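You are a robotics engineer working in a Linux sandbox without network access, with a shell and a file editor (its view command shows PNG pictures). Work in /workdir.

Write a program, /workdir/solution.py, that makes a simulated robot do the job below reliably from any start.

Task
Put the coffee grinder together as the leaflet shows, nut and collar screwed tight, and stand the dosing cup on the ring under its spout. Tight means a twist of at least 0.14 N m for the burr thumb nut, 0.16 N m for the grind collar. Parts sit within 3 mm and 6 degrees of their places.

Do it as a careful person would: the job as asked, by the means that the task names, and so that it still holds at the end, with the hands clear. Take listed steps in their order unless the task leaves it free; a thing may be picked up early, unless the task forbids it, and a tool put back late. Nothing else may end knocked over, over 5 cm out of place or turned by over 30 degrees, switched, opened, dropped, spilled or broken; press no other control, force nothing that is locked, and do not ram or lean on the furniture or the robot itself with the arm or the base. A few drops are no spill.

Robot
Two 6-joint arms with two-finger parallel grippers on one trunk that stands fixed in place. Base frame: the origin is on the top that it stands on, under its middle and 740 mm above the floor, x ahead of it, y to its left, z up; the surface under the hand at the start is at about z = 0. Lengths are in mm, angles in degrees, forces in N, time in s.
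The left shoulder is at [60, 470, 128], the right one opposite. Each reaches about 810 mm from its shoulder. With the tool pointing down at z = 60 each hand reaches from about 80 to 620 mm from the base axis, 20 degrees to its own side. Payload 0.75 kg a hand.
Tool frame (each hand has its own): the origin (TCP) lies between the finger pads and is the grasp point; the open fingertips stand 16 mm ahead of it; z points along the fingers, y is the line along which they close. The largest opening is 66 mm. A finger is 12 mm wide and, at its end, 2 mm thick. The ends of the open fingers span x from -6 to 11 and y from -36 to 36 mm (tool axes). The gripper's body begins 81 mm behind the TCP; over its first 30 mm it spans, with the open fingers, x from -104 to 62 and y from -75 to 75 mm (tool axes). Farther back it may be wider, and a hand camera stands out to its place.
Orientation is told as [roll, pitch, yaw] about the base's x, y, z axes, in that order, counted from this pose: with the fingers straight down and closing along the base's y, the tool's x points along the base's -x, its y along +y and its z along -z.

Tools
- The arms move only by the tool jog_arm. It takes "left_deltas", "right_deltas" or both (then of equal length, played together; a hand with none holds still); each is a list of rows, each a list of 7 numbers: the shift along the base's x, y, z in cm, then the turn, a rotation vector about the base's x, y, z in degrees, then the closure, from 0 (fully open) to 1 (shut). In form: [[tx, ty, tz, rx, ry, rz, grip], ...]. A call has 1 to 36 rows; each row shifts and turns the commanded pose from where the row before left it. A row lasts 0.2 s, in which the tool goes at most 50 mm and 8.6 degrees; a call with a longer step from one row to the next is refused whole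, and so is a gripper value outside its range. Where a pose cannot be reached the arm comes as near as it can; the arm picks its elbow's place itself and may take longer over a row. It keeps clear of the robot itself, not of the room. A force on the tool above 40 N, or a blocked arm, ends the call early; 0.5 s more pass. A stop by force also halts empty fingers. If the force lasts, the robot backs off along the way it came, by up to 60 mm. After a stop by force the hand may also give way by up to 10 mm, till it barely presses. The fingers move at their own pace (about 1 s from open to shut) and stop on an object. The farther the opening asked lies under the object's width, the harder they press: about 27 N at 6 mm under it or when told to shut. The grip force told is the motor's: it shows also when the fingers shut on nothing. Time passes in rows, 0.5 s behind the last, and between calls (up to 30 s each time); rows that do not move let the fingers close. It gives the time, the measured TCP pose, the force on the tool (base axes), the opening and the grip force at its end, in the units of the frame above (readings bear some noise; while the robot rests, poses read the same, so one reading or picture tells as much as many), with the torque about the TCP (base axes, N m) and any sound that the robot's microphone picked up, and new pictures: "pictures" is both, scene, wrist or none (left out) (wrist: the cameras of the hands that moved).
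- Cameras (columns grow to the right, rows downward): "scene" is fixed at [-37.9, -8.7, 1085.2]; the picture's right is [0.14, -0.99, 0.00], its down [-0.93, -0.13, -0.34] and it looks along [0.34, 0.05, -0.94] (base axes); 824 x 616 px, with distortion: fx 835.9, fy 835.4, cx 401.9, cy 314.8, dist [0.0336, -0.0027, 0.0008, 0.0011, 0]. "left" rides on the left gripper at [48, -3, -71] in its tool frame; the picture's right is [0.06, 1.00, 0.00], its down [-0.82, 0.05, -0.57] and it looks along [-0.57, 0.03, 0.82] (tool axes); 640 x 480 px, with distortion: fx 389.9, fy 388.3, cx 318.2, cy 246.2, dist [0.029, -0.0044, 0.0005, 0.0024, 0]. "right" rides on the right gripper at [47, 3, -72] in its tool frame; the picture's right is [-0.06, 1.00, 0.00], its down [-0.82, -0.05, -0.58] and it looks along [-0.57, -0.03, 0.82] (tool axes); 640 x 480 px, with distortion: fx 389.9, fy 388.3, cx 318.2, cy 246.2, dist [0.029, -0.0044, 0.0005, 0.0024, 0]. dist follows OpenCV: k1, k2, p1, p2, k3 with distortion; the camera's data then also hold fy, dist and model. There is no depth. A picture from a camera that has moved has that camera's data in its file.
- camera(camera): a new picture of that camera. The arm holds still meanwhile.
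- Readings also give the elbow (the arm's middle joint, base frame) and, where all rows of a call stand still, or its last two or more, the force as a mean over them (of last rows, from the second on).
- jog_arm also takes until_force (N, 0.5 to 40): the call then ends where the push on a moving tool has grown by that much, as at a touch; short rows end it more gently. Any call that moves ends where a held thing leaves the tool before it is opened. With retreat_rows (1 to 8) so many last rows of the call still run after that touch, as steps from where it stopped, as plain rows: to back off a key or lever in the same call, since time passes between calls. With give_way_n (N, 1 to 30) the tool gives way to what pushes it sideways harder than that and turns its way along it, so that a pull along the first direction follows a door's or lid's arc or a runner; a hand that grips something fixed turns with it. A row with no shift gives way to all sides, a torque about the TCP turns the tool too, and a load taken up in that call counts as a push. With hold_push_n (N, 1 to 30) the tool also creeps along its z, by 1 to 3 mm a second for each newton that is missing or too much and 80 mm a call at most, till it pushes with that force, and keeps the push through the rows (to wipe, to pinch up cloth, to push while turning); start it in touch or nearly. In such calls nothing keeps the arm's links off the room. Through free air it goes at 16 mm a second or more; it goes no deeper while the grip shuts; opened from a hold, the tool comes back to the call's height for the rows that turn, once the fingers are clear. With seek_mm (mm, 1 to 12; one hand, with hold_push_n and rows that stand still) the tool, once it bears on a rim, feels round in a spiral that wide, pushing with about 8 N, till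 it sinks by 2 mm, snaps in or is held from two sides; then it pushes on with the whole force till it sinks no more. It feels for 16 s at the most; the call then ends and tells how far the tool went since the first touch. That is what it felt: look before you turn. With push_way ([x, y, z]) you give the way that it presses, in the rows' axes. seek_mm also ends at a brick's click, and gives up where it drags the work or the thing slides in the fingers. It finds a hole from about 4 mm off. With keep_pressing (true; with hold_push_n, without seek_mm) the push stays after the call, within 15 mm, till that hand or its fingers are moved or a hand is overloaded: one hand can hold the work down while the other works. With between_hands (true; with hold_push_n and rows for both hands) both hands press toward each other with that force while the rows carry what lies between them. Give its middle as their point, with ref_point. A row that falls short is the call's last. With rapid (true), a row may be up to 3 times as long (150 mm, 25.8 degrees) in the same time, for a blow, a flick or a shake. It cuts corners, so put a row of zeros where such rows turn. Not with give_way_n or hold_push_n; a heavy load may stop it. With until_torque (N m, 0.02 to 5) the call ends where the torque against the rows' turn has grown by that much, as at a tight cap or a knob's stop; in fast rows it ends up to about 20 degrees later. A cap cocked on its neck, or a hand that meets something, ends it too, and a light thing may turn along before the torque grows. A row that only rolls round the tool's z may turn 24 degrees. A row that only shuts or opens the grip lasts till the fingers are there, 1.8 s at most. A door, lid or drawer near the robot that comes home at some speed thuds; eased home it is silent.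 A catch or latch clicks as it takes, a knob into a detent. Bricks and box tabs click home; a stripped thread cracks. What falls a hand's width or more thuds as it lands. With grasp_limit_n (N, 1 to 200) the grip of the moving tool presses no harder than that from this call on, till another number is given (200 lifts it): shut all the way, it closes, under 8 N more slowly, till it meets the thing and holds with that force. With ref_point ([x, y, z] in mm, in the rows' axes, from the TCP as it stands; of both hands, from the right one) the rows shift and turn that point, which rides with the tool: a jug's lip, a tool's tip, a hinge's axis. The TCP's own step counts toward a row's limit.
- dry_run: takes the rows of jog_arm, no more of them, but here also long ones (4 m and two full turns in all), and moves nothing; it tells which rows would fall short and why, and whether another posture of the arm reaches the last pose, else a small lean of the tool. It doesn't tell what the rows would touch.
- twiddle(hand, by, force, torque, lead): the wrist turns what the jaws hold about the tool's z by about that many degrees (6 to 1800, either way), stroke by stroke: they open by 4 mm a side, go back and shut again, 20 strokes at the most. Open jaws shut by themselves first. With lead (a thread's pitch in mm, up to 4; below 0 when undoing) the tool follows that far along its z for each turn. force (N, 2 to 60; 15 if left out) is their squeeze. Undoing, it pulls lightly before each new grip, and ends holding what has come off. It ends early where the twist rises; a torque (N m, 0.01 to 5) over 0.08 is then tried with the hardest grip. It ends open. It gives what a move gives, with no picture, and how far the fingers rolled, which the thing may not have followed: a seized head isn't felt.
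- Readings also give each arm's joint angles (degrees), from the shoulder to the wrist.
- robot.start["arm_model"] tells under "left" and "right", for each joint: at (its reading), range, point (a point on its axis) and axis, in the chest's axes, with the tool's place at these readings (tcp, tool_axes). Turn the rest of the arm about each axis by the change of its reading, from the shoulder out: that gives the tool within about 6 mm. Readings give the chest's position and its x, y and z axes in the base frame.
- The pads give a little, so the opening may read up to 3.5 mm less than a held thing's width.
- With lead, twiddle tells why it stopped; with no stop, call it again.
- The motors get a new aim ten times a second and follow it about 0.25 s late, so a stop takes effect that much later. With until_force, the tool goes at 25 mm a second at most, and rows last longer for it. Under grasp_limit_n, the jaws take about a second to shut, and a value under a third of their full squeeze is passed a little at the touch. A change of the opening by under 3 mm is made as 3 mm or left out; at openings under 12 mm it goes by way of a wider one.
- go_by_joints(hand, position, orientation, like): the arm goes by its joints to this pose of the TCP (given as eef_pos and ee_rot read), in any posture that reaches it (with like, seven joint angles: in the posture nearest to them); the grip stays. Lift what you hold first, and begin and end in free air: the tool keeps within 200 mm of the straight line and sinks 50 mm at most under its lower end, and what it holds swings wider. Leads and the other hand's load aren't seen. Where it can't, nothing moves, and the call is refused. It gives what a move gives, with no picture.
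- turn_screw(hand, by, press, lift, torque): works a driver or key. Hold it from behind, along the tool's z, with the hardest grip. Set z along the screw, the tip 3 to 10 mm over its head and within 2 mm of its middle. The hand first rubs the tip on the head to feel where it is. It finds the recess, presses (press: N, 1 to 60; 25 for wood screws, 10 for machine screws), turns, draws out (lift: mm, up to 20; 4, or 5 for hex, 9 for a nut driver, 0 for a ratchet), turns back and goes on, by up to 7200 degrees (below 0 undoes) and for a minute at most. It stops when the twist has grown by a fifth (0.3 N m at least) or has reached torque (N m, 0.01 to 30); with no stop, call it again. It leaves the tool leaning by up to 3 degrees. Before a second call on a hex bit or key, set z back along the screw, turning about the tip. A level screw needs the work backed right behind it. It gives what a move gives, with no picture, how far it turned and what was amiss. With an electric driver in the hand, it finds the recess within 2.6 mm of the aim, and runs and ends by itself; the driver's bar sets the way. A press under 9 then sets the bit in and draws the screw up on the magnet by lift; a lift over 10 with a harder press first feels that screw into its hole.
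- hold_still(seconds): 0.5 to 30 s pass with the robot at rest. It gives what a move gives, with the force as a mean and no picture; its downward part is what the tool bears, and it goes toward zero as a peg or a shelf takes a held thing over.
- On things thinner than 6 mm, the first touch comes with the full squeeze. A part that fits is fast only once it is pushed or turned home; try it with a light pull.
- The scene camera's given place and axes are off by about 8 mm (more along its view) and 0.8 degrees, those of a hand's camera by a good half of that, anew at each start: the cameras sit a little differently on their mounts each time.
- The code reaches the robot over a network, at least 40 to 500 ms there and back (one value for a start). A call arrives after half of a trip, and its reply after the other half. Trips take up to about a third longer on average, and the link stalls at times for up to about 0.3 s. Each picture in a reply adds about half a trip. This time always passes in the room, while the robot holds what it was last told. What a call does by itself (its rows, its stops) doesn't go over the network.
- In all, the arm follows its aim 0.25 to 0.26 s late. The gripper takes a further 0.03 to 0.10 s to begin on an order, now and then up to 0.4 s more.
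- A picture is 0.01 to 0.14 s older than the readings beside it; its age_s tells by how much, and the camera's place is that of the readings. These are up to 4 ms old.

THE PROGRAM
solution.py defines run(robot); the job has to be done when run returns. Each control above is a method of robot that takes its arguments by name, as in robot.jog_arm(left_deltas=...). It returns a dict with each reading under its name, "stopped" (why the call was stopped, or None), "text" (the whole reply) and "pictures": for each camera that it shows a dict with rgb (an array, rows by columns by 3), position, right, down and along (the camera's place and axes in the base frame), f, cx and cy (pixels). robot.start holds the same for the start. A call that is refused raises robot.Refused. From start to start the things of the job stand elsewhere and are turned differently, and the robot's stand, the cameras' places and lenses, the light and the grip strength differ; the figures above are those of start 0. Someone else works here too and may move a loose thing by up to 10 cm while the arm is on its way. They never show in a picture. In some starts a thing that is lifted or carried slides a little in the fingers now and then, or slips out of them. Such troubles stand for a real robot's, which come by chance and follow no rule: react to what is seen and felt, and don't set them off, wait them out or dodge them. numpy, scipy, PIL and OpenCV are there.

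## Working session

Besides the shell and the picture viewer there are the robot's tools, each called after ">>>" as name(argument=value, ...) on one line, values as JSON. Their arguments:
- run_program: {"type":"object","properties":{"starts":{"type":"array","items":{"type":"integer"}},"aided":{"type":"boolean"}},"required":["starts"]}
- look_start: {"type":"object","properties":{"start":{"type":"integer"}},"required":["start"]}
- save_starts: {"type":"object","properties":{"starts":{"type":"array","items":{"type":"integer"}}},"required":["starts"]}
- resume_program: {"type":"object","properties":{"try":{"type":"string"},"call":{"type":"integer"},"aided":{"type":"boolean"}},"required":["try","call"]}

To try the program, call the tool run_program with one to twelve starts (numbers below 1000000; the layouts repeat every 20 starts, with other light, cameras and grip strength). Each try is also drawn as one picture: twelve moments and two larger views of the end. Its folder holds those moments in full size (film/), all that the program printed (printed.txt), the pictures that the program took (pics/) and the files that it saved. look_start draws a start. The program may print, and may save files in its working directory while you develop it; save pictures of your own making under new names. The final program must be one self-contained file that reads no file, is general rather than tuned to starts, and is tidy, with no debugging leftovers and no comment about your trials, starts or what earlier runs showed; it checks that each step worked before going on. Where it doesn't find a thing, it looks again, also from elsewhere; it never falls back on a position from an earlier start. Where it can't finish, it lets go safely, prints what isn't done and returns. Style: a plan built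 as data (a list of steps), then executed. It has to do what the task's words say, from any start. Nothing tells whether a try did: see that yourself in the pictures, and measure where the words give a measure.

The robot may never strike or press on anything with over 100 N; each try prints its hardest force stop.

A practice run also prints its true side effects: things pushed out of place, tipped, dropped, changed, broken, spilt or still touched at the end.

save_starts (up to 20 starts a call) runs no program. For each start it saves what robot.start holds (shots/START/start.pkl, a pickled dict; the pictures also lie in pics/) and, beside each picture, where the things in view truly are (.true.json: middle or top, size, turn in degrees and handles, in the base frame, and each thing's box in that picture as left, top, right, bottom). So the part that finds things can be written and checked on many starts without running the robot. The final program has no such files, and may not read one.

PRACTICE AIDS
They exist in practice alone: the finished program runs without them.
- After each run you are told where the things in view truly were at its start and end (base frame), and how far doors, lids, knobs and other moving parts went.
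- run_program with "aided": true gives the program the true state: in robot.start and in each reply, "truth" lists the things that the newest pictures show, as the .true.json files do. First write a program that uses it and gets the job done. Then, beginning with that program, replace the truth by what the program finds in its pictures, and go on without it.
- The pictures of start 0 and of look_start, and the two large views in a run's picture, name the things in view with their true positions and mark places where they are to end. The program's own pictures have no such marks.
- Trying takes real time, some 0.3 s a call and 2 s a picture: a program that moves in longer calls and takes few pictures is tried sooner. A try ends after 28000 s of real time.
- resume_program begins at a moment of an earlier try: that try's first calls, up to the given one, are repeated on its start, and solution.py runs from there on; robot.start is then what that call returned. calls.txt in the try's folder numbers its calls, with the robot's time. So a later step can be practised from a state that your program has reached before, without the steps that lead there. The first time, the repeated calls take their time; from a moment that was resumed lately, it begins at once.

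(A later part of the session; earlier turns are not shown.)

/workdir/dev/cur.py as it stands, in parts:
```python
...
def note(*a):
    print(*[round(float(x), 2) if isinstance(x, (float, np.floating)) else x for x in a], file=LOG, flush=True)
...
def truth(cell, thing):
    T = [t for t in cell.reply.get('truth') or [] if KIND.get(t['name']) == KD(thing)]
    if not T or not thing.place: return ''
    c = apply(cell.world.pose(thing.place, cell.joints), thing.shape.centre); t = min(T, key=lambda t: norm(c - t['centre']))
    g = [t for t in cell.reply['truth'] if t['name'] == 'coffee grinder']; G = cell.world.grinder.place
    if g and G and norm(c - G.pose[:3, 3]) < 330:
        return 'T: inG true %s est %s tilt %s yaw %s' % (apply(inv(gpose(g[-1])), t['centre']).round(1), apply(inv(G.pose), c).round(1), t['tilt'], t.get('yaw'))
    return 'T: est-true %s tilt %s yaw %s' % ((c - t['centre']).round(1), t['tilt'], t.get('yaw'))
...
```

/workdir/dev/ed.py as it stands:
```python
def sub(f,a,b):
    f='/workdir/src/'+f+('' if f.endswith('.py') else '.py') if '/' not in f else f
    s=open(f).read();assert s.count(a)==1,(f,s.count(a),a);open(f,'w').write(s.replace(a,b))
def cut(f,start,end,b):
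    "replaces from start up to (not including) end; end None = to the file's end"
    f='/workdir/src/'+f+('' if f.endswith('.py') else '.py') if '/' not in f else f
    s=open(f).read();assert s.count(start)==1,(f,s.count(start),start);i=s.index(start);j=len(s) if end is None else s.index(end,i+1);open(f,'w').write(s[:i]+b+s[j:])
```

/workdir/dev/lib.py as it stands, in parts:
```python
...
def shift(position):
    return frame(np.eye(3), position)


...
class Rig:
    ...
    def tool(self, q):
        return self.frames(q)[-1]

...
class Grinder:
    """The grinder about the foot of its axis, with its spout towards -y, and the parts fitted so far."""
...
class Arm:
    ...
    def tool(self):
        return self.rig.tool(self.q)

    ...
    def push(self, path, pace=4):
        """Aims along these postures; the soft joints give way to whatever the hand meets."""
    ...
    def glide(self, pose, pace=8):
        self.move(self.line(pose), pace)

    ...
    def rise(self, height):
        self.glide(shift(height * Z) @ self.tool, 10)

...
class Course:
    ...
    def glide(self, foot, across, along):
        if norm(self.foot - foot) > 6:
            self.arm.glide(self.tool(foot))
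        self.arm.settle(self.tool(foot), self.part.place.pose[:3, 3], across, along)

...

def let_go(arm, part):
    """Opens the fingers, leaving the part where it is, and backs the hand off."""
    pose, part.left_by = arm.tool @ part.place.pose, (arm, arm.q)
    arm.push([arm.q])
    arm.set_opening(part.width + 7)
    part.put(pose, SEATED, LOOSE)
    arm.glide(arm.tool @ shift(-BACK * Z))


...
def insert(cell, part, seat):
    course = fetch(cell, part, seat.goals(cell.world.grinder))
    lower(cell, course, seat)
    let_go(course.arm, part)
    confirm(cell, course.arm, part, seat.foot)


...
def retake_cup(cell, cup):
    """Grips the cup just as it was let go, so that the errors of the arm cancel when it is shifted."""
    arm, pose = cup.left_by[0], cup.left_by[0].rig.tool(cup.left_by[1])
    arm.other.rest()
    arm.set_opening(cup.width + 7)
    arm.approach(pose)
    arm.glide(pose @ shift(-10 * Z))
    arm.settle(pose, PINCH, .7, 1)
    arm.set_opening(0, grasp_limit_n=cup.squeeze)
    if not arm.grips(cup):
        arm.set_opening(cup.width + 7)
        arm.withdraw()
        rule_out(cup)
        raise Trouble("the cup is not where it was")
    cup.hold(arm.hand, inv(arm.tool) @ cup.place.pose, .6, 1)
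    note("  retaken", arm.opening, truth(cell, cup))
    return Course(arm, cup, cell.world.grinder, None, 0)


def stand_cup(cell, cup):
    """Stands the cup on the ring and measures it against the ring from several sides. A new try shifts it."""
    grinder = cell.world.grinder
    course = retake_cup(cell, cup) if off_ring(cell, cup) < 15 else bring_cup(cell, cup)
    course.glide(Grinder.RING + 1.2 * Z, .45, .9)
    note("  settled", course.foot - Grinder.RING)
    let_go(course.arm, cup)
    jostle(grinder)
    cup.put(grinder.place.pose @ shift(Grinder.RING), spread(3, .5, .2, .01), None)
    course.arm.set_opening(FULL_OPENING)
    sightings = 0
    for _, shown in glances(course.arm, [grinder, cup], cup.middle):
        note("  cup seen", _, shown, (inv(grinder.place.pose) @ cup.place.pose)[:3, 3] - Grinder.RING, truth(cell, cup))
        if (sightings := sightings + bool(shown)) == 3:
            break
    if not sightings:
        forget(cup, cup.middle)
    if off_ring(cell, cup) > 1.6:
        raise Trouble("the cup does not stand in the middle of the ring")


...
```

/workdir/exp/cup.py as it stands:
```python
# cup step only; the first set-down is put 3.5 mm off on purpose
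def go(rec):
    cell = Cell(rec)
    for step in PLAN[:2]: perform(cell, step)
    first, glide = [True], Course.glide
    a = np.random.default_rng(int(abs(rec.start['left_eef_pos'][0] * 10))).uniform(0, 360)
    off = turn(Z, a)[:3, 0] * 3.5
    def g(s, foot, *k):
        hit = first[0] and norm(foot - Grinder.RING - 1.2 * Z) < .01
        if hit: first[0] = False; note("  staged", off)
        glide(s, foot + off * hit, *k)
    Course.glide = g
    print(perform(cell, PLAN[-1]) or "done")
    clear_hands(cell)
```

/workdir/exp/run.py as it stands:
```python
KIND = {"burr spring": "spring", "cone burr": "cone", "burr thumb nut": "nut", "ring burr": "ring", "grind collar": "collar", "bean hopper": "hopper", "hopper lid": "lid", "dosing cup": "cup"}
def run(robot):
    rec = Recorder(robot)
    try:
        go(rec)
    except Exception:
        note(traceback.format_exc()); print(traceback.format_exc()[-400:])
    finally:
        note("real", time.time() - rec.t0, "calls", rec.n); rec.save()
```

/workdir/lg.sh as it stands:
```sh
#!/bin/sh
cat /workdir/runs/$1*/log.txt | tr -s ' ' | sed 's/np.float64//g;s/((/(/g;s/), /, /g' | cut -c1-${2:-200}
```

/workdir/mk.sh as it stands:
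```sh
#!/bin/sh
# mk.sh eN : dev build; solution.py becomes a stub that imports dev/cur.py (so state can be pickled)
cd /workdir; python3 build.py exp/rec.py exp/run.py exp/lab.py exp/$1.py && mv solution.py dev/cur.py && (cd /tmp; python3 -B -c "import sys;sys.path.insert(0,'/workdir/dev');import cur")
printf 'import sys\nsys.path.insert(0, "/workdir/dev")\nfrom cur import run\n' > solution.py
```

>>> run_program(starts=[21,24,29,35,193,34,31,36], aided=true)

```text
start 21: the program ran to its end; ended at 283 s after 145 calls; force stops 0; side effects: none; picture: runs/045_start21/film.png
truly, at the start (base frame, mm): coffee grinder middle [305.0, -6.0, 85.0], turned -28.0 degrees; burr spring middle [272.0, 194.0, 13.0], turned -6.0 degrees; burr spring middle [136.0, 216.0, 13.0], turned 62.0 degrees; cone burr middle [161.0, 25.0, 17.0], turned -107.0 degrees; ring burr middle [52.0, 301.0, 15.0], turned 162.0 degrees; bean hopper middle [313.0, -330.0, 34.0], turned 167.0 degrees; hopper lid middle [258.0, -241.0, 14.0], turned -22.0 degrees; dosing cup middle [130.0, -288.0, 29.0], turned -30.0 degrees; burr thumb nut middle [384.0, 170.0, 8.0], turned 177.0 degrees; grind collar middle [498.0, -146.0, 26.0], turned -133.0 degrees; grinder leaflet middle [551.0, 272.0, 133.0], turned -86.0 degrees; spring block middle [320.0, 225.0, 8.0], turned -90.0 degrees
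truly, at the end (base frame, mm): coffee grinder middle [305.0, -6.0, 85.0], turned -28.0 degrees; burr spring middle [272.0, 194.0, 13.0], turned -6.0 degrees; burr spring middle [136.0, 216.0, 13.0], turned 62.0 degrees; cone burr middle [161.0, 25.0, 17.0], turned -107.0 degrees; ring burr middle [52.0, 301.0, 15.0], turned 162.0 degrees; bean hopper middle [313.0, -330.0, 34.0], turned 167.0 degrees; hopper lid middle [258.0, -241.0, 14.0], turned -22.0 degrees; dosing cup middle [275.0, -63.0, 39.0], turned 55.0 degrees; burr thumb nut middle [384.0, 170.0, 8.0], turned 177.0 degrees; grind collar middle [498.0, -146.0, 26.0], turned -133.0 degrees; spring block middle [320.0, 225.0, 8.0], turned -90.0 degrees; grinder leaflet middle [551.0, 272.0, 133.0], turned -86.0 degrees
done

start 24: the program ran to its end; ended at 253 s after 125 calls; force stops 0; side effects: none; picture: runs/045_start24/film.png
truly, at the start (base frame, mm): coffee grinder middle [201.0, 65.0, 85.0], turned 179.0 degrees; burr spring middle [-5.0, 256.0, 13.0], turned -105.0 degrees; burr spring middle [61.0, 224.0, 13.0], turned 119.0 degrees; burr spring middle [157.0, 210.0, 13.0], turned 74.0 degrees; cone burr middle [213.0, -146.0, 17.0], turned 89.0 degrees; ring burr middle [224.0, 423.0, 15.0], turned 59.0 degrees; bean hopper middle [284.0, -333.0, 34.0], turned 44.0 degrees; hopper lid middle [115.0, -217.0, 14.0], turned -100.0 degrees; dosing cup middle [123.0, -122.0, 29.0], turned 113.0 degrees; burr thumb nut middle [181.0, 354.0, 8.0], turned -63.0 degrees; grind collar middle [385.0, -203.0, 26.0], turned 163.0 degrees; grinder leaflet middle [494.0, 249.0, 133.0], turned -84.0 degrees; spring block middle [270.0, 275.0, 8.0], turned -90.0 degrees
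truly, at the end (base frame, mm): coffee grinder middle [201.0, 65.0, 85.0], turned 179.0 degrees; burr spring middle [61.0, 224.0, 13.0], turned 119.0 degrees; burr spring middle [157.0, 210.0, 13.0], turned 74.0 degrees; cone burr middle [213.0, -146.0, 17.0], turned 89.0 degrees; ring burr middle [224.0, 423.0, 15.0], turned 59.0 degrees; bean hopper middle [284.0, -333.0, 34.0], turned 44.0 degrees; hopper lid middle [115.0, -217.0, 14.0], turned -100.0 degrees; dosing cup middle [203.0, 130.0, 39.0], turned 116.0 degrees; burr thumb nut middle [181.0, 354.0, 8.0], turned -63.0 degrees; grind collar middle [385.0, -203.0, 26.0], turned 163.0 degrees; spring block middle [270.0, 275.0, 8.0], turned -90.0 degrees; grinder leaflet middle [494.0, 249.0, 133.0], turned -84.0 degrees
done

start 29: the program ran to its end; ended at 360 s after 195 calls; force stops 0; side effects: none; picture: runs/045_start29/film.png
truly, at the start (base frame, mm): coffee grinder middle [235.0, -11.0, 85.0], turned 95.0 degrees; burr spring middle [112.0, 265.0, 13.0], turned 3.0 degrees; burr spring middle [265.0, 232.0, 13.0], turned 158.0 degrees; burr spring middle [189.0, 134.0, 13.0], turned 52.0 degrees; cone burr middle [331.0, 399.0, 17.0], turned 170.0 degrees; ring burr middle [238.0, 317.0, 15.0], turned 59.0 degrees; bean hopper middle [233.0, -412.0, 34.0], turned 39.0 degrees; hopper lid middle [171.0, -186.0, 14.0], turned 61.0 degrees; dosing cup middle [-2.0, -136.0, 29.0], turned -59.0 degrees; burr thumb nut middle [243.0, 142.0, 8.0], turned 48.0 degrees; grind collar middle [318.0, -165.0, 26.0], turned -167.0 degrees; spring block middle [320.0, 225.0, 8.0], turned -90.0 degrees; grinder leaflet middle [517.0, 329.0, 133.0], turned -94.0 degrees
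truly, at the end (base frame, mm): coffee grinder middle [235.0, -11.0, 85.0], turned 95.0 degrees; burr spring middle [112.0, 265.0, 13.0], turned 3.0 degrees; cone burr middle [331.0, 399.0, 17.0], turned 170.0 degrees; ring burr middle [238.0, 317.0, 15.0], turned 59.0 degrees; bean hopper middle [233.0, -412.0, 34.0], turned 39.0 degrees; hopper lid middle [171.0, -186.0, 14.0], turned 61.0 degrees; dosing cup middle [301.0, -3.0, 39.0], turned 8.0 degrees; grind collar middle [318.0, -165.0, 26.0], turned -167.0 degrees; spring block middle [320.0, 225.0, 8.0], turned -90.0 degrees; grinder leaflet middle [517.0, 329.0, 133.0], turned -94.0 degrees
done

start 35: the program ran to its end; ended at 359 s after 172 calls; force stops 0; side effects: none; picture: runs/045_start35/film.png
truly, at the start (base frame, mm): coffee grinder middle [241.0, -151.0, 85.0], turned -75.0 degrees; burr spring middle [314.0, 224.0, 13.0], turned -35.0 degrees; burr spring middle [342.0, 125.0, 13.0], turned 92.0 degrees; burr spring middle [357.0, 284.0, 13.0], turned -156.0 degrees; cone burr middle [170.0, 169.0, 17.0], turned 113.0 degrees; ring burr middle [458.0, 37.0, 15.0], turned -68.0 degrees; bean hopper middle [462.0, -235.0, 34.0], turned 96.0 degrees; hopper lid middle [230.0, -304.0, 14.0], turned -173.0 degrees; dosing cup middle [427.0, -135.0, 29.0], turned -180.0 degrees; burr thumb nut middle [351.0, 1.0, 8.0], turned 79.0 degrees; grind collar middle [335.0, -365.0, 26.0], turned -19.0 degrees; grinder leaflet middle [579.0, 310.0, 133.0], turned -91.0 degrees; spring block middle [420.0, 175.0, 8.0], turned -90.0 degrees
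truly, at the end (base frame, mm): coffee grinder middle [241.0, -151.0, 85.0], turned -75.0 degrees; burr spring middle [314.0, 224.0, 13.0], turned -35.0 degrees; burr spring middle [342.0, 125.0, 13.0], turned 92.0 degrees; burr spring middle [357.0, 284.0, 13.0], turned -156.0 degrees; cone burr middle [170.0, 169.0, 17.0], turned 113.0 degrees; ring burr middle [458.0, 37.0, 15.0], turned -68.0 degrees; bean hopper middle [461.0, -238.0, 34.0], turned 95.0 degrees; hopper lid middle [230.0, -304.0, 14.0], turned -173.0 degrees; dosing cup middle [179.0, -167.0, 39.0], turned 139.0 degrees; burr thumb nut middle [351.0, 1.0, 8.0], turned 79.0 degrees; grind collar middle [335.0, -365.0, 26.0], turned -19.0 degrees; grinder leaflet middle [579.0, 310.0, 133.0], turned -91.0 degrees; spring block middle [420.0, 175.0, 8.0], turned -90.0 degrees
done

start 193: the program ran to its end; ended at 315 s after 165 calls; force stops 0; side effects: none; picture: runs/045_start193/film.png
truly, at the start (base frame, mm): coffee grinder middle [502.0, -21.0, 85.0], turned 72.0 degrees; burr spring middle [326.0, 189.0, 13.0], turned -24.0 degrees; burr spring middle [236.0, 234.0, 13.0], turned -171.0 degrees; cone burr middle [434.0, 367.0, 17.0], turned 132.0 degrees; ring burr middle [266.0, 133.0, 15.0], turned 13.0 degrees; bean hopper middle [453.0, -193.0, 34.0], turned -118.0 degrees; hopper lid middle [422.0, -311.0, 14.0], turned -2.0 degrees; dosing cup middle [279.0, -88.0, 29.0], turned 111.0 degrees; burr thumb nut middle [352.0, 4.0, 8.0], turned 164.0 degrees; grind collar middle [197.0, -240.0, 26.0], turned -62.0 degrees; spring block middle [420.0, 225.0, 8.0], turned -90.0 degrees; grinder leaflet middle [650.0, 307.0, 133.0], turned -94.0 degrees
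truly, at the end (base frame, mm): coffee grinder middle [502.0, -21.0, 85.0], turned 72.0 degrees; cone burr middle [434.0, 367.0, 17.0], turned 132.0 degrees; ring burr middle [266.0, 133.0, 15.0], turned 13.0 degrees; bean hopper middle [453.0, -193.0, 34.0], turned -118.0 degrees; hopper lid middle [422.0, -311.0, 14.0], turned -2.0 degrees; dosing cup middle [564.0, -40.0, 39.0], turned -120.0 degrees; burr thumb nut middle [352.0, 4.0, 8.0], turned 164.0 degrees; grind collar middle [197.0, -240.0, 26.0], turned -62.0 degrees; spring block middle [420.0, 225.0, 8.0], turned -90.0 degrees
done

start 34: the program ran to its end; ended at 300 s after 123 calls; force stops 0; side effects: none; picture: runs/045_start34/film.png
truly, at the start (base frame, mm): coffee grinder middle [488.0, -73.0, 85.0], turned 130.0 degrees; burr spring middle [293.0, 129.0, 13.0], turned -112.0 degrees; burr spring middle [501.0, 285.0, 13.0], turned -179.0 degrees; burr spring middle [350.0, 194.0, 13.0], turned 152.0 degrees; cone burr middle [511.0, 359.0, 17.0], turned 179.0 degrees; ring burr middle [132.0, 289.0, 15.0], turned 175.0 degrees; bean hopper middle [485.0, -375.0, 34.0], turned -147.0 degrees; hopper lid middle [537.0, -248.0, 14.0], turned -136.0 degrees; dosing cup middle [130.0, -211.0, 29.0], turned 93.0 degrees; burr thumb nut middle [259.0, 50.0, 8.0], turned -161.0 degrees; grind collar middle [197.0, -90.0, 26.0], turned -165.0 degrees; spring block middle [420.0, 225.0, 8.0], turned -90.0 degrees
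truly, at the end (base frame, mm): coffee grinder middle [488.0, -73.0, 85.0], turned 130.0 degrees; burr spring middle [293.0, 129.0, 13.0], turned -112.0 degrees; burr spring middle [350.0, 194.0, 13.0], turned 152.0 degrees; cone burr middle [511.0, 359.0, 17.0], turned 179.0 degrees; ring burr middle [132.0, 289.0, 15.0], turned 175.0 degrees; bean hopper middle [485.0, -375.0, 34.0], turned -147.0 degrees; hopper lid middle [537.0, -248.0, 14.0], turned -136.0 degrees; dosing cup middle [539.0, -32.0, 39.0], turned 67.0 degrees; burr thumb nut middle [259.0, 50.0, 8.0], turned -161.0 degrees; grind collar middle [197.0, -90.0, 26.0], turned -165.0 degrees; spring block middle [420.0, 225.0, 8.0], turned -90.0 degrees
done

start 31: the program ran to its end; ended at 249 s after 127 calls; force stops 0; side effects: none; picture: runs/045_start31/film.png
truly, at the start (base frame, mm): coffee grinder middle [325.0, 117.0, 85.0], turned 92.0 degrees; burr spring middle [180.0, 73.0, 13.0], turned 104.0 degrees; burr spring middle [297.0, 227.0, 13.0], turned 58.0 degrees; burr spring middle [447.0, 217.0, 13.0], turned -178.0 degrees; cone burr middle [193.0, 280.0, 17.0], turned 106.0 degrees; ring burr middle [290.0, 296.0, 15.0], turned 128.0 degrees; bean hopper middle [444.0, -182.0, 34.0], turned -28.0 degrees; hopper lid middle [503.0, 40.0, 14.0], turned -49.0 degrees; dosing cup middle [170.0, -30.0, 29.0], turned -53.0 degrees; burr thumb nut middle [59.0, 298.0, 8.0], turned 11.0 degrees; grind collar middle [330.0, -195.0, 26.0], turned 98.0 degrees; spring block middle [370.0, 275.0, 8.0], turned -90.0 degrees; grinder leaflet middle [606.0, 360.0, 133.0], turned -92.0 degrees
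truly, at the end (base frame, mm): coffee grinder middle [325.0, 117.0, 85.0], turned 92.0 degrees; burr spring middle [180.0, 73.0, 13.0], turned 104.0 degrees; burr spring middle [297.0, 227.0, 13.0], turned 58.0 degrees; burr spring middle [447.0, 217.0, 13.0], turned -178.0 degrees; cone burr middle [193.0, 280.0, 17.0], turned 106.0 degrees; ring burr middle [290.0, 296.0, 15.0], turned 128.0 degrees; bean hopper middle [444.0, -182.0, 34.0], turned -28.0 degrees; hopper lid middle [503.0, 40.0, 14.0], turned -49.0 degrees; dosing cup middle [391.0, 118.0, 39.0], turned -128.0 degrees; burr thumb nut middle [59.0, 298.0, 8.0], turned 11.0 degrees; grind collar middle [330.0, -195.0, 26.0], turned 98.0 degrees; spring block middle [370.0, 275.0, 8.0], turned -90.0 degrees; grinder leaflet middle [606.0, 360.0, 133.0], turned -92.0 degrees
done

start 36: the program ran to its end; ended at 243 s after 134 calls; force stops 0; side effects: none; picture: runs/045_start36/film.png
truly, at the start (base frame, mm): coffee grinder middle [219.0, 111.0, 85.0], turned -18.0 degrees; burr spring middle [400.0, -85.0, 13.0], turned 1.0 degrees; burr spring middle [385.0, 198.0, 13.0], turned -22.0 degrees; burr spring middle [493.0, 114.0, 13.0], turned -2.0 degrees; cone burr middle [243.0, -110.0, 17.0], turned -8.0 degrees; ring burr middle [394.0, 362.0, 15.0], turned 177.0 degrees; bean hopper middle [120.0, -278.0, 34.0], turned -48.0 degrees; hopper lid middle [633.0, -78.0, 14.0], turned 100.0 degrees; dosing cup middle [419.0, -151.0, 29.0], turned 102.0 degrees; burr thumb nut middle [453.0, 14.0, 8.0], turned 44.0 degrees; grind collar middle [395.0, -283.0, 26.0], turned 30.0 degrees; spring block middle [420.0, 225.0, 8.0], turned -90.0 degrees
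truly, at the end (base frame, mm): coffee grinder middle [219.0, 111.0, 85.0], turned -18.0 degrees; burr spring middle [400.0, -85.0, 13.0], turned 1.0 degrees; burr spring middle [385.0, 198.0, 13.0], turned -22.0 degrees; burr spring middle [493.0, 114.0, 13.0], turned -2.0 degrees; cone burr middle [243.0, -110.0, 17.0], turned -8.0 degrees; ring burr middle [394.0, 362.0, 15.0], turned 177.0 degrees; bean hopper middle [120.0, -278.0, 34.0], turned -48.0 degrees; hopper lid middle [633.0, -78.0, 14.0], turned 100.0 degrees; dosing cup middle [198.0, 49.0, 39.0], turned 135.0 degrees; burr thumb nut middle [453.0, 14.0, 8.0], turned 44.0 degrees; grind collar middle [395.0, -283.0, 26.0], turned 30.0 degrees; spring block middle [420.0, 225.0, 8.0], turned -90.0 degrees; grinder leaflet middle [584.0, 385.0, 133.0], turned -97.0 degrees
done
```

```bash
cd /workdir && for s in 21 24 29 35 193 34 31 36; do echo "## $s"; grep -E "cup seen|retaken|staged|TROUBLE|settled" runs/045_start$s/log.txt | sed 's/ est .*//;s/T: inG//;s/the cup does not stand.*/off/' | awk '/TROUBLE/{print p; if($0!~/off/)print $0; p=""; next} /retaken/{next} /staged|settled/{printf "%s",$0; next} {p=$0} END{print p}' ; done; python3 dev/cuptrace.py 045_start29 1 3; echo; ./lg.sh 045_start35 170 | head -40
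```

```text
## 21
  staged [ 3.14 -1.54  0.  ]  settled [ 3.01 -1.52  1.09]  cup seen True True [ 2.78 -0.71  0.18]  true [  3.  -93.2  39. ]
  settled [ 0.14 -0.41  0.47]  cup seen True True [-0.87 -1.75  0.31]  true [ -0.1 -93.8  39. ]
  settled [-0.17 -0.46  0.48]  cup seen True True [0.86 0.65 0.48]  true [  0.3 -92.4  39. ]
## 24
  staged [ 1.42 -3.2   0.  ]  settled [ 1.3  -2.9   0.66]  cup seen True True [ 1.03 -2.53  0.39]  true [  1.2 -96.   39. ]
  settled [-0.13  0.24  0.64]  cup seen True True [-0.09 -0.47  0.31]  true [ -0.9 -93.   39. ]
## 29
  staged [-0.62 -3.44  0.  ]  settled [-0.87 -3.33  0.16]  cup seen True True [-0.61 -4.67 -0.32]  true [  0.9 -98.3  39. ]
  settled [ 0.45 -0.12  1.17]  cup seen True True [-1.46 -0.91 -0.13]  true [  0.2 -94.3  39. ]
  settled [ 0.32 -0.19  0.17]  cup seen True True [ 2.69 -0.64 -0.22]  true [  3.2 -94.5  39. ]
  settled [0.   0.43 0.08]  cup seen True True [-1.51  1.07 -0.32]  true [ -0.6 -92.2  39. ]
  settled [0.44 0.07 0.18]  cup seen True True [ 0.47 -1.06 -0.24]  true [  2.2 -94.4  39. ]
## 35

TROUBLE the right arm stopped: stopped in row 5 (right hand): the held thing left the tool; the commanded pose is now the measured one 
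  staged [3.2  1.42 0.  ]  settled [2.99 1.46 0.7 ]  cup seen True True [ 3.21  1.73 -0.5 ]  true [  2.8 -90.9  39. ]
  settled [0.33 0.09 2.56]  cup seen True True [-0.16  0.7  -0.48]  true [ -0.6 -92.   39. ]
## 193
  staged [3.42 0.73 0.  ]  settled [3.75 0.44 1.4 ]  cup seen True True [4.07 0.36 0.69]  true [  3.9 -91.9  39. ]
  settled [-0.24 -0.21  0.83]  cup seen True True [-1.39  1.77  0.31]  true [ -0.5 -91.2  39. ]
  settled [-0.15  0.2   0.49]  cup seen True True [ 1.09 -2.49  0.16]  true [  1.7 -94.7  39. ]
  settled [ 0.41 -0.21  0.73]  cup seen True True [-0.64 -0.6  -0.07]  true [  1.1 -92.8  39. ]
## 34
  staged [ 2.93 -1.92  0.  ]  settled [ 3.11 -2.06  0.65]  cup seen True True [ 3.1  -3.99  0.08]  true [  2.5 -96.6  39. ]
  settled [-0.57 -0.17  1.33]  cup seen True True [ 0.08 -1.41  0.07]  true [ -1.4 -93.4  39. ]
## 31
  staged [3.49 0.25 0.  ]  settled [3.55 0.38 0.62]  cup seen True True [ 3.79 -0.28 -0.06]  true [  2.7 -94.1  39. ]
  settled [-0.16 -0.44  1.44]  cup seen True True [ 0.29 -0.35 -0.04]  true [ -1.3 -94.   39. ]
## 36
  staged [-1.81  2.99  0.  ]  settled [-1.76  3.06  1.84]  cup seen True True [-1.65  3.18  0.2 ]  true [ -2.7 -90.9  39. ]
  settled [-0.22  0.37  0.08]  cup seen True True [-0.1  -0.11  0.15]  true [ -0.8 -93.5  39. ]
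-- right [303.8  -4.8  64.6] [-0.3  0.1 -1. ]
117 foot [0.7 0.6 0.1] cmd [-1.1 -1.7 -4. ] dq [-0.    0.07 -0.17 -0.04 -0.06  0.41] w 61.1 F [ 7.7 11.6  1.8] 
118 foot [0. 0. 0.] cmd [0. 0. 0.] dq [0. 0. 0. 0. 0. 0.] w 52.2 F [ 4.8  5.7 -0.4] 
119 foot [-4.6  0.9  2.1] cmd [-6.2  1.2 11.1] dq [ 0.52 -0.51  0.51 -0.07 -0.1   0.5 ] w 52.2 F [10.8 15.5 -1.4] 
120 foot [-5.1 -0.3  1.8] cmd [ 1.5 -1.6 -0.3] dq [ 0.5  -0.56  0.68 -0.08  0.01  0.45] w 52.2 F [10.6 16.  -0.9] 
121 foot [-5.2 -0.8  0.9] cmd [  0.4   0.6 -17.9] dq [ 0.48 -0.65  1.01 -0.08 -0.21  0.36] w 52.2 F [ -7.8 -11.4  -2.3] 
122 foot [-4.6  0.6  1.5] cmd [0.6 0.9 0.4] dq [ 0.51 -0.26  0.19 -0.09  0.23  0.42] w 52.2 F [ -9.2 -14.   -2.9] 
123 foot [-4.1  0.6  1.9] cmd [-0.2 -0.   8.8] dq [ 0.51 -0.26  0.09 -0.18  0.27  0.44] w 52.2 F [ 1.   1.  -1.4] 
124 foot [-4.   0.3  2. ] cmd [0. 0. 0.] dq [ 0.48 -0.32  0.18 -0.19  0.25  0.41] w 61.1 F [ 2.6  3.  -0.1] 
-- right [299.6  -3.4  65. ] [-0.3  0.  -1. ]
140 foot [-0.  -0.2 -0. ] cmd [0.4 0.6 2.4] dq [ 0.01  0.06 -0.11 -0.05  0.14  0.03] w 61.1 F [ -9.3 -15.1  -0.7] 
141 foot [0. 0. 0.] cmd [0. 0. 0.] dq [0. 0. 0. 0. 0. 0.] w 51.8 F [-1.2 -2.8  3.3] 
142 foot [-1.3  0.3 -0. ] cmd [-2.4  2.2 -0.4] dq [ 0.15 -0.02  0.03 -0.03  0.04  0.14] w 51.8 F [ -6.5 -11.1  -0.3] 
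143 foot [-0.9  1.7  0.3] cmd [2.  0.1 1.7] dq [ 0.18  0.26 -0.54  0.01  0.25  0.15] w 51.8 F [ -9.3 -14.9  -1.1] 
144 foot [-0.4  2.3  2.1] cmd [0.2 0.3 8.3] dq [ 0.21  0.34 -1.05 -0.08  0.61  0.3 ] w 51.8 F [1.  1.9 0. ] 
145 foot [0.6 3.1 1.9] cmd [0. 0. 0.] dq [ 0.14  0.29 -0.94 -0.04  0.26  0.22] w 60.8 F [ 6.7 10.5  1.6] 

== calibrate the cameras t 0.0
 fingers left 0.9
 fingers left 0.9
 fingers right 0.91
 fingers right 0.89
== find the grinder and its parts t 18.1
 leaflet 0.6 [487.02 300.82 0.6 ] [0.45 0. 0.89] 1.13 0
 ring burr 0.45 [456.96 31.21 0. ] [0. 0. 1.] 1.02 0
 collar 0.4 [ 330.47 -370.63 0. ] [0. 0. 1.] 0.96 0
 lid 0.53 [ 224.69 -309.35 0. ] [0. 0. 1.] 0.99 0
 spring block 0.69 [423.41 169.29 0. ] [0. 0. 1.] 1.16 0
 hopper 0.4 [ 458.26 -244.5 0. ] [0. 0. 1.] 0.87 0
 cup 0.34 [ 425.59 -143.1 0. ] [0. 0. 1.] 0.87 0
 thumb nut 0.47 [351.29 -5.27 0. ] [0. 0. 1.] 1.03 0
 cone burr 0.6 [171.36 164.34 0. ] [0. 0. 1.] 1.09 0
 spring 1 0.58 [316.12 218.78 0. ] [0. 0. 1.] 0.99 0
 spring 1 0.56 [359.4 278.69 0. ] [0. 0. 1.] 0.97 0
 spring 1 0.53 [343.25 118.92 0. ] [0. 0. 1.] 0.97 0
 spring 2 0.57 [359.4 278.69 0. ] [0. 0. 1.] 0.98 0
 spring 2 0.52 [343.75 119.42 0. ] [0. 0. 1.] 0.96 0
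 spring 3 0.51 [343.25 118.92 0. ] [0. 0. 1.] 0.96 0
MAP 775 [('grinder', array([ 267., -150.]), ('leaflet', array([488., 303.]), ('ring burr', array([459., 29.]), ('collar', array([ 330., -371.]), ('lid', array([ 226., -31
 follow left grinder [(0.82, 2.1, 363, (0.82, 2.0, 363)]
 same [-0.09 0.1 0.01 0.01 -0.01 -0.01]
 follow left grinder [(0.83, 1.6, 386, (0.83, 0.8, 386)]
 same [-0.14 0.06 -0.01 -0. 0. 0. ]
 follow left grinder [(0.74, 2.1, 311, (0.74, 1.0, 313)]
 same [-0.05 0.04 0. 0.01 0. 0.02]
 follow right grinder [(0.84, 1.7, 323, (0.84, 0.7, 322)]
 same [ 0.02 0.07 0.03 0.01 -0. 0.01]
 follow right grinder [(0.85, 1.8, 396, (0.85, 1.5, 396)]
 same [-0.02 -0.04 -0.01 -0.01 0.02 -0.01]
 follow right grinder [(0.77, 1.7, 258, (0.78, 0.8, 258)]
 same [0.02 0.04 0. 0. 0.01 0.01]
== stand the cup on the ring under the spout t 140.8
 grasp cup 5.93 ('right', 18, array([-0.24, 0.21, -0.95]))
 follow right cup [(0.76, 4.0, 120, (0.76, 3.5, 119)]
 same [-0.17 -0.01 -0.01 -0.05 0.03 -0. ]
 follow right cup [(0.75, 1.9, 119, (0.74, 1.8, 118)]
 same [-0.08 -0.01 -0.04 -0.02 -0.04 -0. ]
```

```bash
cd /workdir && python3 dev/cuptrace.py 045_start193 1 4 | cut -c1-140; python3 dev/cuptrace.py 045_start21 1 3 | cut -c1-140; python3 dev/cuptrace.py 045_start29 3 5 | cut -c1-140
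```

```text
-- right [571.4 -52.4  72.9] [-0.1  0.9 -0.5]
111 foot [ 0.3 -0.1 -0. ] cmd [0.8 0.4 2.3] dq [ 0.   -0.19  0.36  0.03 -0.22 -0.34] w 60.8 F [-17.8  -7.8   0.8] 
112 foot [0. 0. 0.] cmd [0. 0. 0.] dq [0. 0. 0. 0. 0. 0.] w 53.0 F [-11.6  -5.7   1.1] 
113 foot [ 0.  -3.4  0.1] cmd [ 1.6 -5.  24.5] dq [-0.28 -0.63  1.19  0.06 -0.06 -0.48] w 53.0 F [22.8 10.8 -3. ] 
114 foot [-0.6 -4.3  0.1] cmd [-2.4  1.1 -0.9] dq [-0.3  -1.47  2.85  0.31 -0.68 -1.22] w 53.0 F [21.7  9.7 -4.2] 
115 foot [-2.5 -4.2  1.9] cmd [ -0.5  -0.3 -12. ] dq [-0.32 -1.8   3.33  0.65 -0.36 -1.64] w 53.0 F [-6.4 -3.2  0. ] 
116 foot [-2.3 -4.1  2.3] cmd [0. 0. 0.] dq [-0.31 -1.92  3.49  0.66 -0.51 -1.71] w 61.0 F [-11.7  -5.9  -0.9] 
-- right [570.5 -57.   72.7] [-0.1  0.9 -0.5]
133 foot [-0.  -0.2 -0. ] cmd [ -0.5   1.5 -22.6] dq [-0.    0.1  -0.26 -0.16  0.16  0.15] w 61.0 F [-17.4  -6.9   0.8] 
134 foot [0. 0. 0.] cmd [0. 0. 0.] dq [0. 0. 0. 0. 0. 0.] w 53.0 F [-12.2  -4.7   2.5] 
135 foot [1.8 0.7 0.2] cmd [2.  0.9 0.7] dq [-0.02  0.82 -1.66 -0.24  0.4   0.93] w 53.0 F [-20.6  -7.9   1. ] 
136 foot [2.4 1.1 0.5] cmd [ 0.3  0.1 11.7] dq [ 0.02  1.11 -2.35 -0.46  0.54  1.37] w 53.0 F [-14.3  -5.9  -0.8] 
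137 foot [3.1 1.2 2.1] cmd [0. 0. 0.] dq [-0.01  1.05 -2.49 -0.44  0.53  1.42] w 61.1 F [-13.6  -4.9  -1.3] 
-- right [573.1 -55.5  74.3] [-0.1  0.9 -0.4]
150 foot [-0.3 -0.7 -0.5] cmd [-2.   8.7 -4.7] dq [-0.02 -0.01  0.01 -0.18  0.08  0.29] w 61.0 F [-18.3  -7.9   1.9] 
151 foot [0. 0. 0.] cmd [0. 0. 0.] dq [0. 0. 0. 0. 0. 0.] w 53.0 F [-7.9 -4.4  2.2] 
152 foot [-3.2  0.  -0.1] cmd [-2.8  0.1 25.2] dq [ 0.12 -1.11  2.25  0.4  -0.61 -0.79] w 53.0 F [22.6  8.5 -4.8] 
153 foot [-3.1  0.5 -0.1] cmd [  1.1  -1.6 -23.7] dq [ 0.19 -0.79  1.5   0.06 -0.39 -0.21] w 53.0 F [-20.   -8.3   0.9] 
154 foot [-2.4  0.1  0.5] cmd [ 1.6 -0.8 14.5] dq [ 0.15 -0.56  0.82 -0.23 -0.05 -0.09] w 53.0 F [ 7.2  4.1 -1.3] 
155 foot [-2.3 -0.2  0.5] cmd [-1.9  1.4 -4.4] dq [ 0.14 -0.55  0.75 -0.36 -0.01  0.01] w 53.0 F [-7.5 -2.7 -1. ] 
156 foot [-2.1 -0.1  0.8] cmd [0. 0. 0.] dq [ 0.15 -0.54  0.65 -0.39  0.    0.05] w 61.0 F [-6.6 -2.4 -1.2] 
-- right [275.  -63.4  66.6] [ 0.2  0.3 -1. ]
109 foot [-0.1 -0.8 -0.3] cmd [1.9 3.7 4.3] dq [-0.15 -0.04  0.1   0.32  0.04 -0.28] w 61.0 F [-3.5 -8.8 -2. ] 
110 foot [0. 0. 0.] cmd [0. 0. 0.] dq [0. 0. 0. 0. 0. 0.] w 53.2 F [-1.5 -3.4  3.1] 
111 foot [-3.   1.5  1.1] cmd [-2.9  4.2  8.5] dq [ 0.47 -0.05 -0.19 -0.16  0.34  0.47] w 53.2 F [-1.5 -5.9 -3.5] 
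112 foot [-2.   2.6  1.6] cmd [ 2.3 -2.1 -8. ] dq [ 0.29 -0.04 -0.24  0.25  0.08 -0.39] w 53.2 F [-1.1 -2.5  1.2] 
113 foot [-3.1  0.7  0.2] cmd [-2.2 -1.4 12.8] dq [ 0.3  -0.15  0.18  0.24 -0.03 -0.36] w 53.2 F [ 4.7 10.1 -0.6] 
114 foot [-2.2  1.5  0.3] cmd [  0.7   1.4 -13.9] dq [ 0.3   0.15 -0.34  0.09  0.39 -0.26] w 53.2 F [-4.  -8.3  1.7] 
115 foot [-2.4  1.6  0.4] cmd [-0.4 -0.8  6.1] dq [ 0.28  0.13 -0.33  0.21  0.4  -0.27] w 53.2 F [ 0.8  0.5 -1.4] 
116 foot [-2.5  1.3 -0.4] cmd [0. 0. 0.] dq [ 0.27  0.15 -0.19  0.21  0.24 -0.27] w 61.2 F [2.9 6.1 1.1] 
-- right [272.7 -61.6  66.3] [ 0.2  0.3 -0.9]
130 foot [ 0.7 -0.   0.1] cmd [-3.1  1.3 14.7] dq [-0.05  0.1  -0.2  -0.08  0.2  -0.09] w 61.0 F [ 5.3  9.3 -1.9] 
131 foot [0. 0. 0.] cmd [0. 0. 0.] dq [0. 0. 0. 0. 0. 0.] w 53.2 F [ 5.2  8.4 -0.3] 
132 foot [1.4 1.7 0.1] cmd [ 1.3  0.5 -0.9] dq [ 0.08 -0.08  0.27 -0.44 -0.88  0.88] w 53.2 F [4.4 8.3 0. ] 
133 foot [1.4 1.8 0. ] cmd [ 2.5 -2.3 -0.6] dq [ 0.01 -0.24  0.6  -0.22 -1.36  0.56] w 53.2 F [ 4.  10.  -0.1] 
134 foot [1.3 0.8 0.2] cmd [-0.3 -0.8 -0.4] dq [-0.04 -0.41  0.82 -0.19 -1.41  0.49] w 53.2 F [ 4.4 10.8 -0.6] 
135 foot [1.6 1.  0.1] cmd [-1.4  1.4 -6. ] dq [ 0.   -0.45  0.96 -0.42 -1.7   0.81] w 53.2 F [1.4 0.7 0.3] 
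136 foot [ 1.1  0.4 -0.1] cmd [0. 0. 0.] dq [-0.03 -0.45  0.95 -0.25 -1.5   0.65] w 61.2 F [-1.7 -3.8 -1.6] 
-- right [298.3  -2.1  63. ] [-0.3  0.  -1. ]
158 foot [0.3 0.2 1.5] cmd [ -2.8  -0.5 -20.7] dq [-0.01  0.02 -0.33 -0.    0.3   0.07] w 60.8 F [2.8 3.2 3.5] 
159 foot [0. 0. 0.] cmd [0. 0. 0.] dq [0. 0. 0. 0. 0. 0.] w 51.8 F [ 0.8 -0.8  5.5] 
160 foot [-0.3 -1.3  0.4] cmd [ 3.3 -2.8 21. ] dq [-0.05 -0.37  0.61  0.01 -0.24 -0.02] w 51.8 F [ 5.8 11.  -1.8] 
161 foot [-0.8 -2.8  0.3] cmd [-0.6 -1.   0.5] dq [-0.11 -0.61  1.08  0.04 -0.32 -0.14] w 51.8 F [ 9.4 15.  -1.3] 
162 foot [-0.9 -3.   0.1] cmd [-1.8  0.8 -9.7] dq [-0.1  -0.82  1.48  0.01 -0.64 -0.18] w 51.8 F [10.1 13.4  3. ] 
163 foot [-0.9 -3.2 -0.1] cmd [0. 0. 0.] dq [-0.11 -0.85  1.59  0.01 -0.71 -0.21] w 60.8 F [4.8 6.6 0.8] 
-- right [297.2  -4.   64.2] [-0.3  0.  -0.9]
179 foot [-0.2 -0.2 -0.2] cmd [ 0.7  1.  12.9] dq [ 0.01 -0.07  0.16  0.   -0.09 -0.02] w 60.8 F [-1.5 -0.9 -2.3] 
180 foot [0. 0. 0.] cmd [0. 0. 0.] dq [0. 0. 0. 0. 0. 0.] w 51.8 F [-0.5  0.8  0.2] 
181 foot [0.6 0.2 0. ] cmd [-0.3  1.2 -8.8] dq [-0.08  0.47 -0.83  0.07  0.64  0.03] w 51.8 F [-10.2 -14.7   0.3] 
182 foot [ 1.   1.6 -0.1] cmd [0.6 0.7 0.9] dq [-0.01  0.97 -1.74  0.04  1.1   0.2 ] w 51.8 F [-10.1 -15.4   0. ] 
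183 foot [1.5 2.9 2.3] cmd [ 1.   1.5 22.3] dq [-0.03  0.98 -2.22  0.16  1.33  0.5 ] w 51.8 F [ 4.2  5.3 -4. ] 
184 foot [0.8 2.  0.5] cmd [-0.9 -1.5 -3.5] dq [-0.02  0.73 -1.42  0.16  0.79  0.36] w 51.8 F [11.5 16.3 -0.6] 
185 foot [0.9 2.2 0.3] cmd [ -0.2   0.3 -10.2] dq [-0.    0.63 -1.21  0.12  0.55  0.35] w 51.8 F [ 4.5  6.5 -0.1] 
186 foot [1.3 1.9 0. ] cmd [0. 0. 0.] dq [-0.02  0.58 -1.07  0.03  0.42  0.31] w 60.8 F [2.6 3.2 0.4] 
```

```bash
cd /workdir && python3 - <<'E'
import sys; sys.path.insert(0,'dev')
from ed import *
sub('70_skills','''def let_go(arm, part):
    """Opens the fingers, leaving the part where it is, and backs the hand off."""
    pose, part.left_by = arm.tool @ part.place.pose, (arm, arm.q)
    arm.push([arm.q])
''','''def let_go(arm, part, pressing=True):
    """Stops pressing, opens the fingers, leaving the part where it is, and backs the hand off."""
    pose, part.left_by = arm.tool @ part.place.pose, (arm, arm.q)
    if pressing:
        arm.push([arm.q])
''')
sub('70_skills','''    course.glide(Grinder.RING + 1.2 * Z, .45, .9)
    note("  settled", course.foot - Grinder.RING)
    let_go(course.arm, cup)
''','''    course.glide(Grinder.RING + 1.6 * Z, .45, .9)
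    note("  settled", course.foot - Grinder.RING)
    let_go(course.arm, cup, pressing=False)
''')
sub('70_skills','''    note("  retaken", arm.opening, truth(cell, cup))
''','''    note("  retaken", arm.opening, truth(cell, cup))
    arm.rise(3.5)
''')
sub('70_skills','''    arm, pose = cup.left_by[0], cup.left_by[0].rig.tool(cup.left_by[1])
''','''    arm, q = cup.left_by
    pose = shift(-Z) @ arm.rig.tool(q)
''')
sub('/workdir/exp/cup.py','1.2 * Z','1.6 * Z')
E
./mk.sh cup
```

```text
(no output)
```

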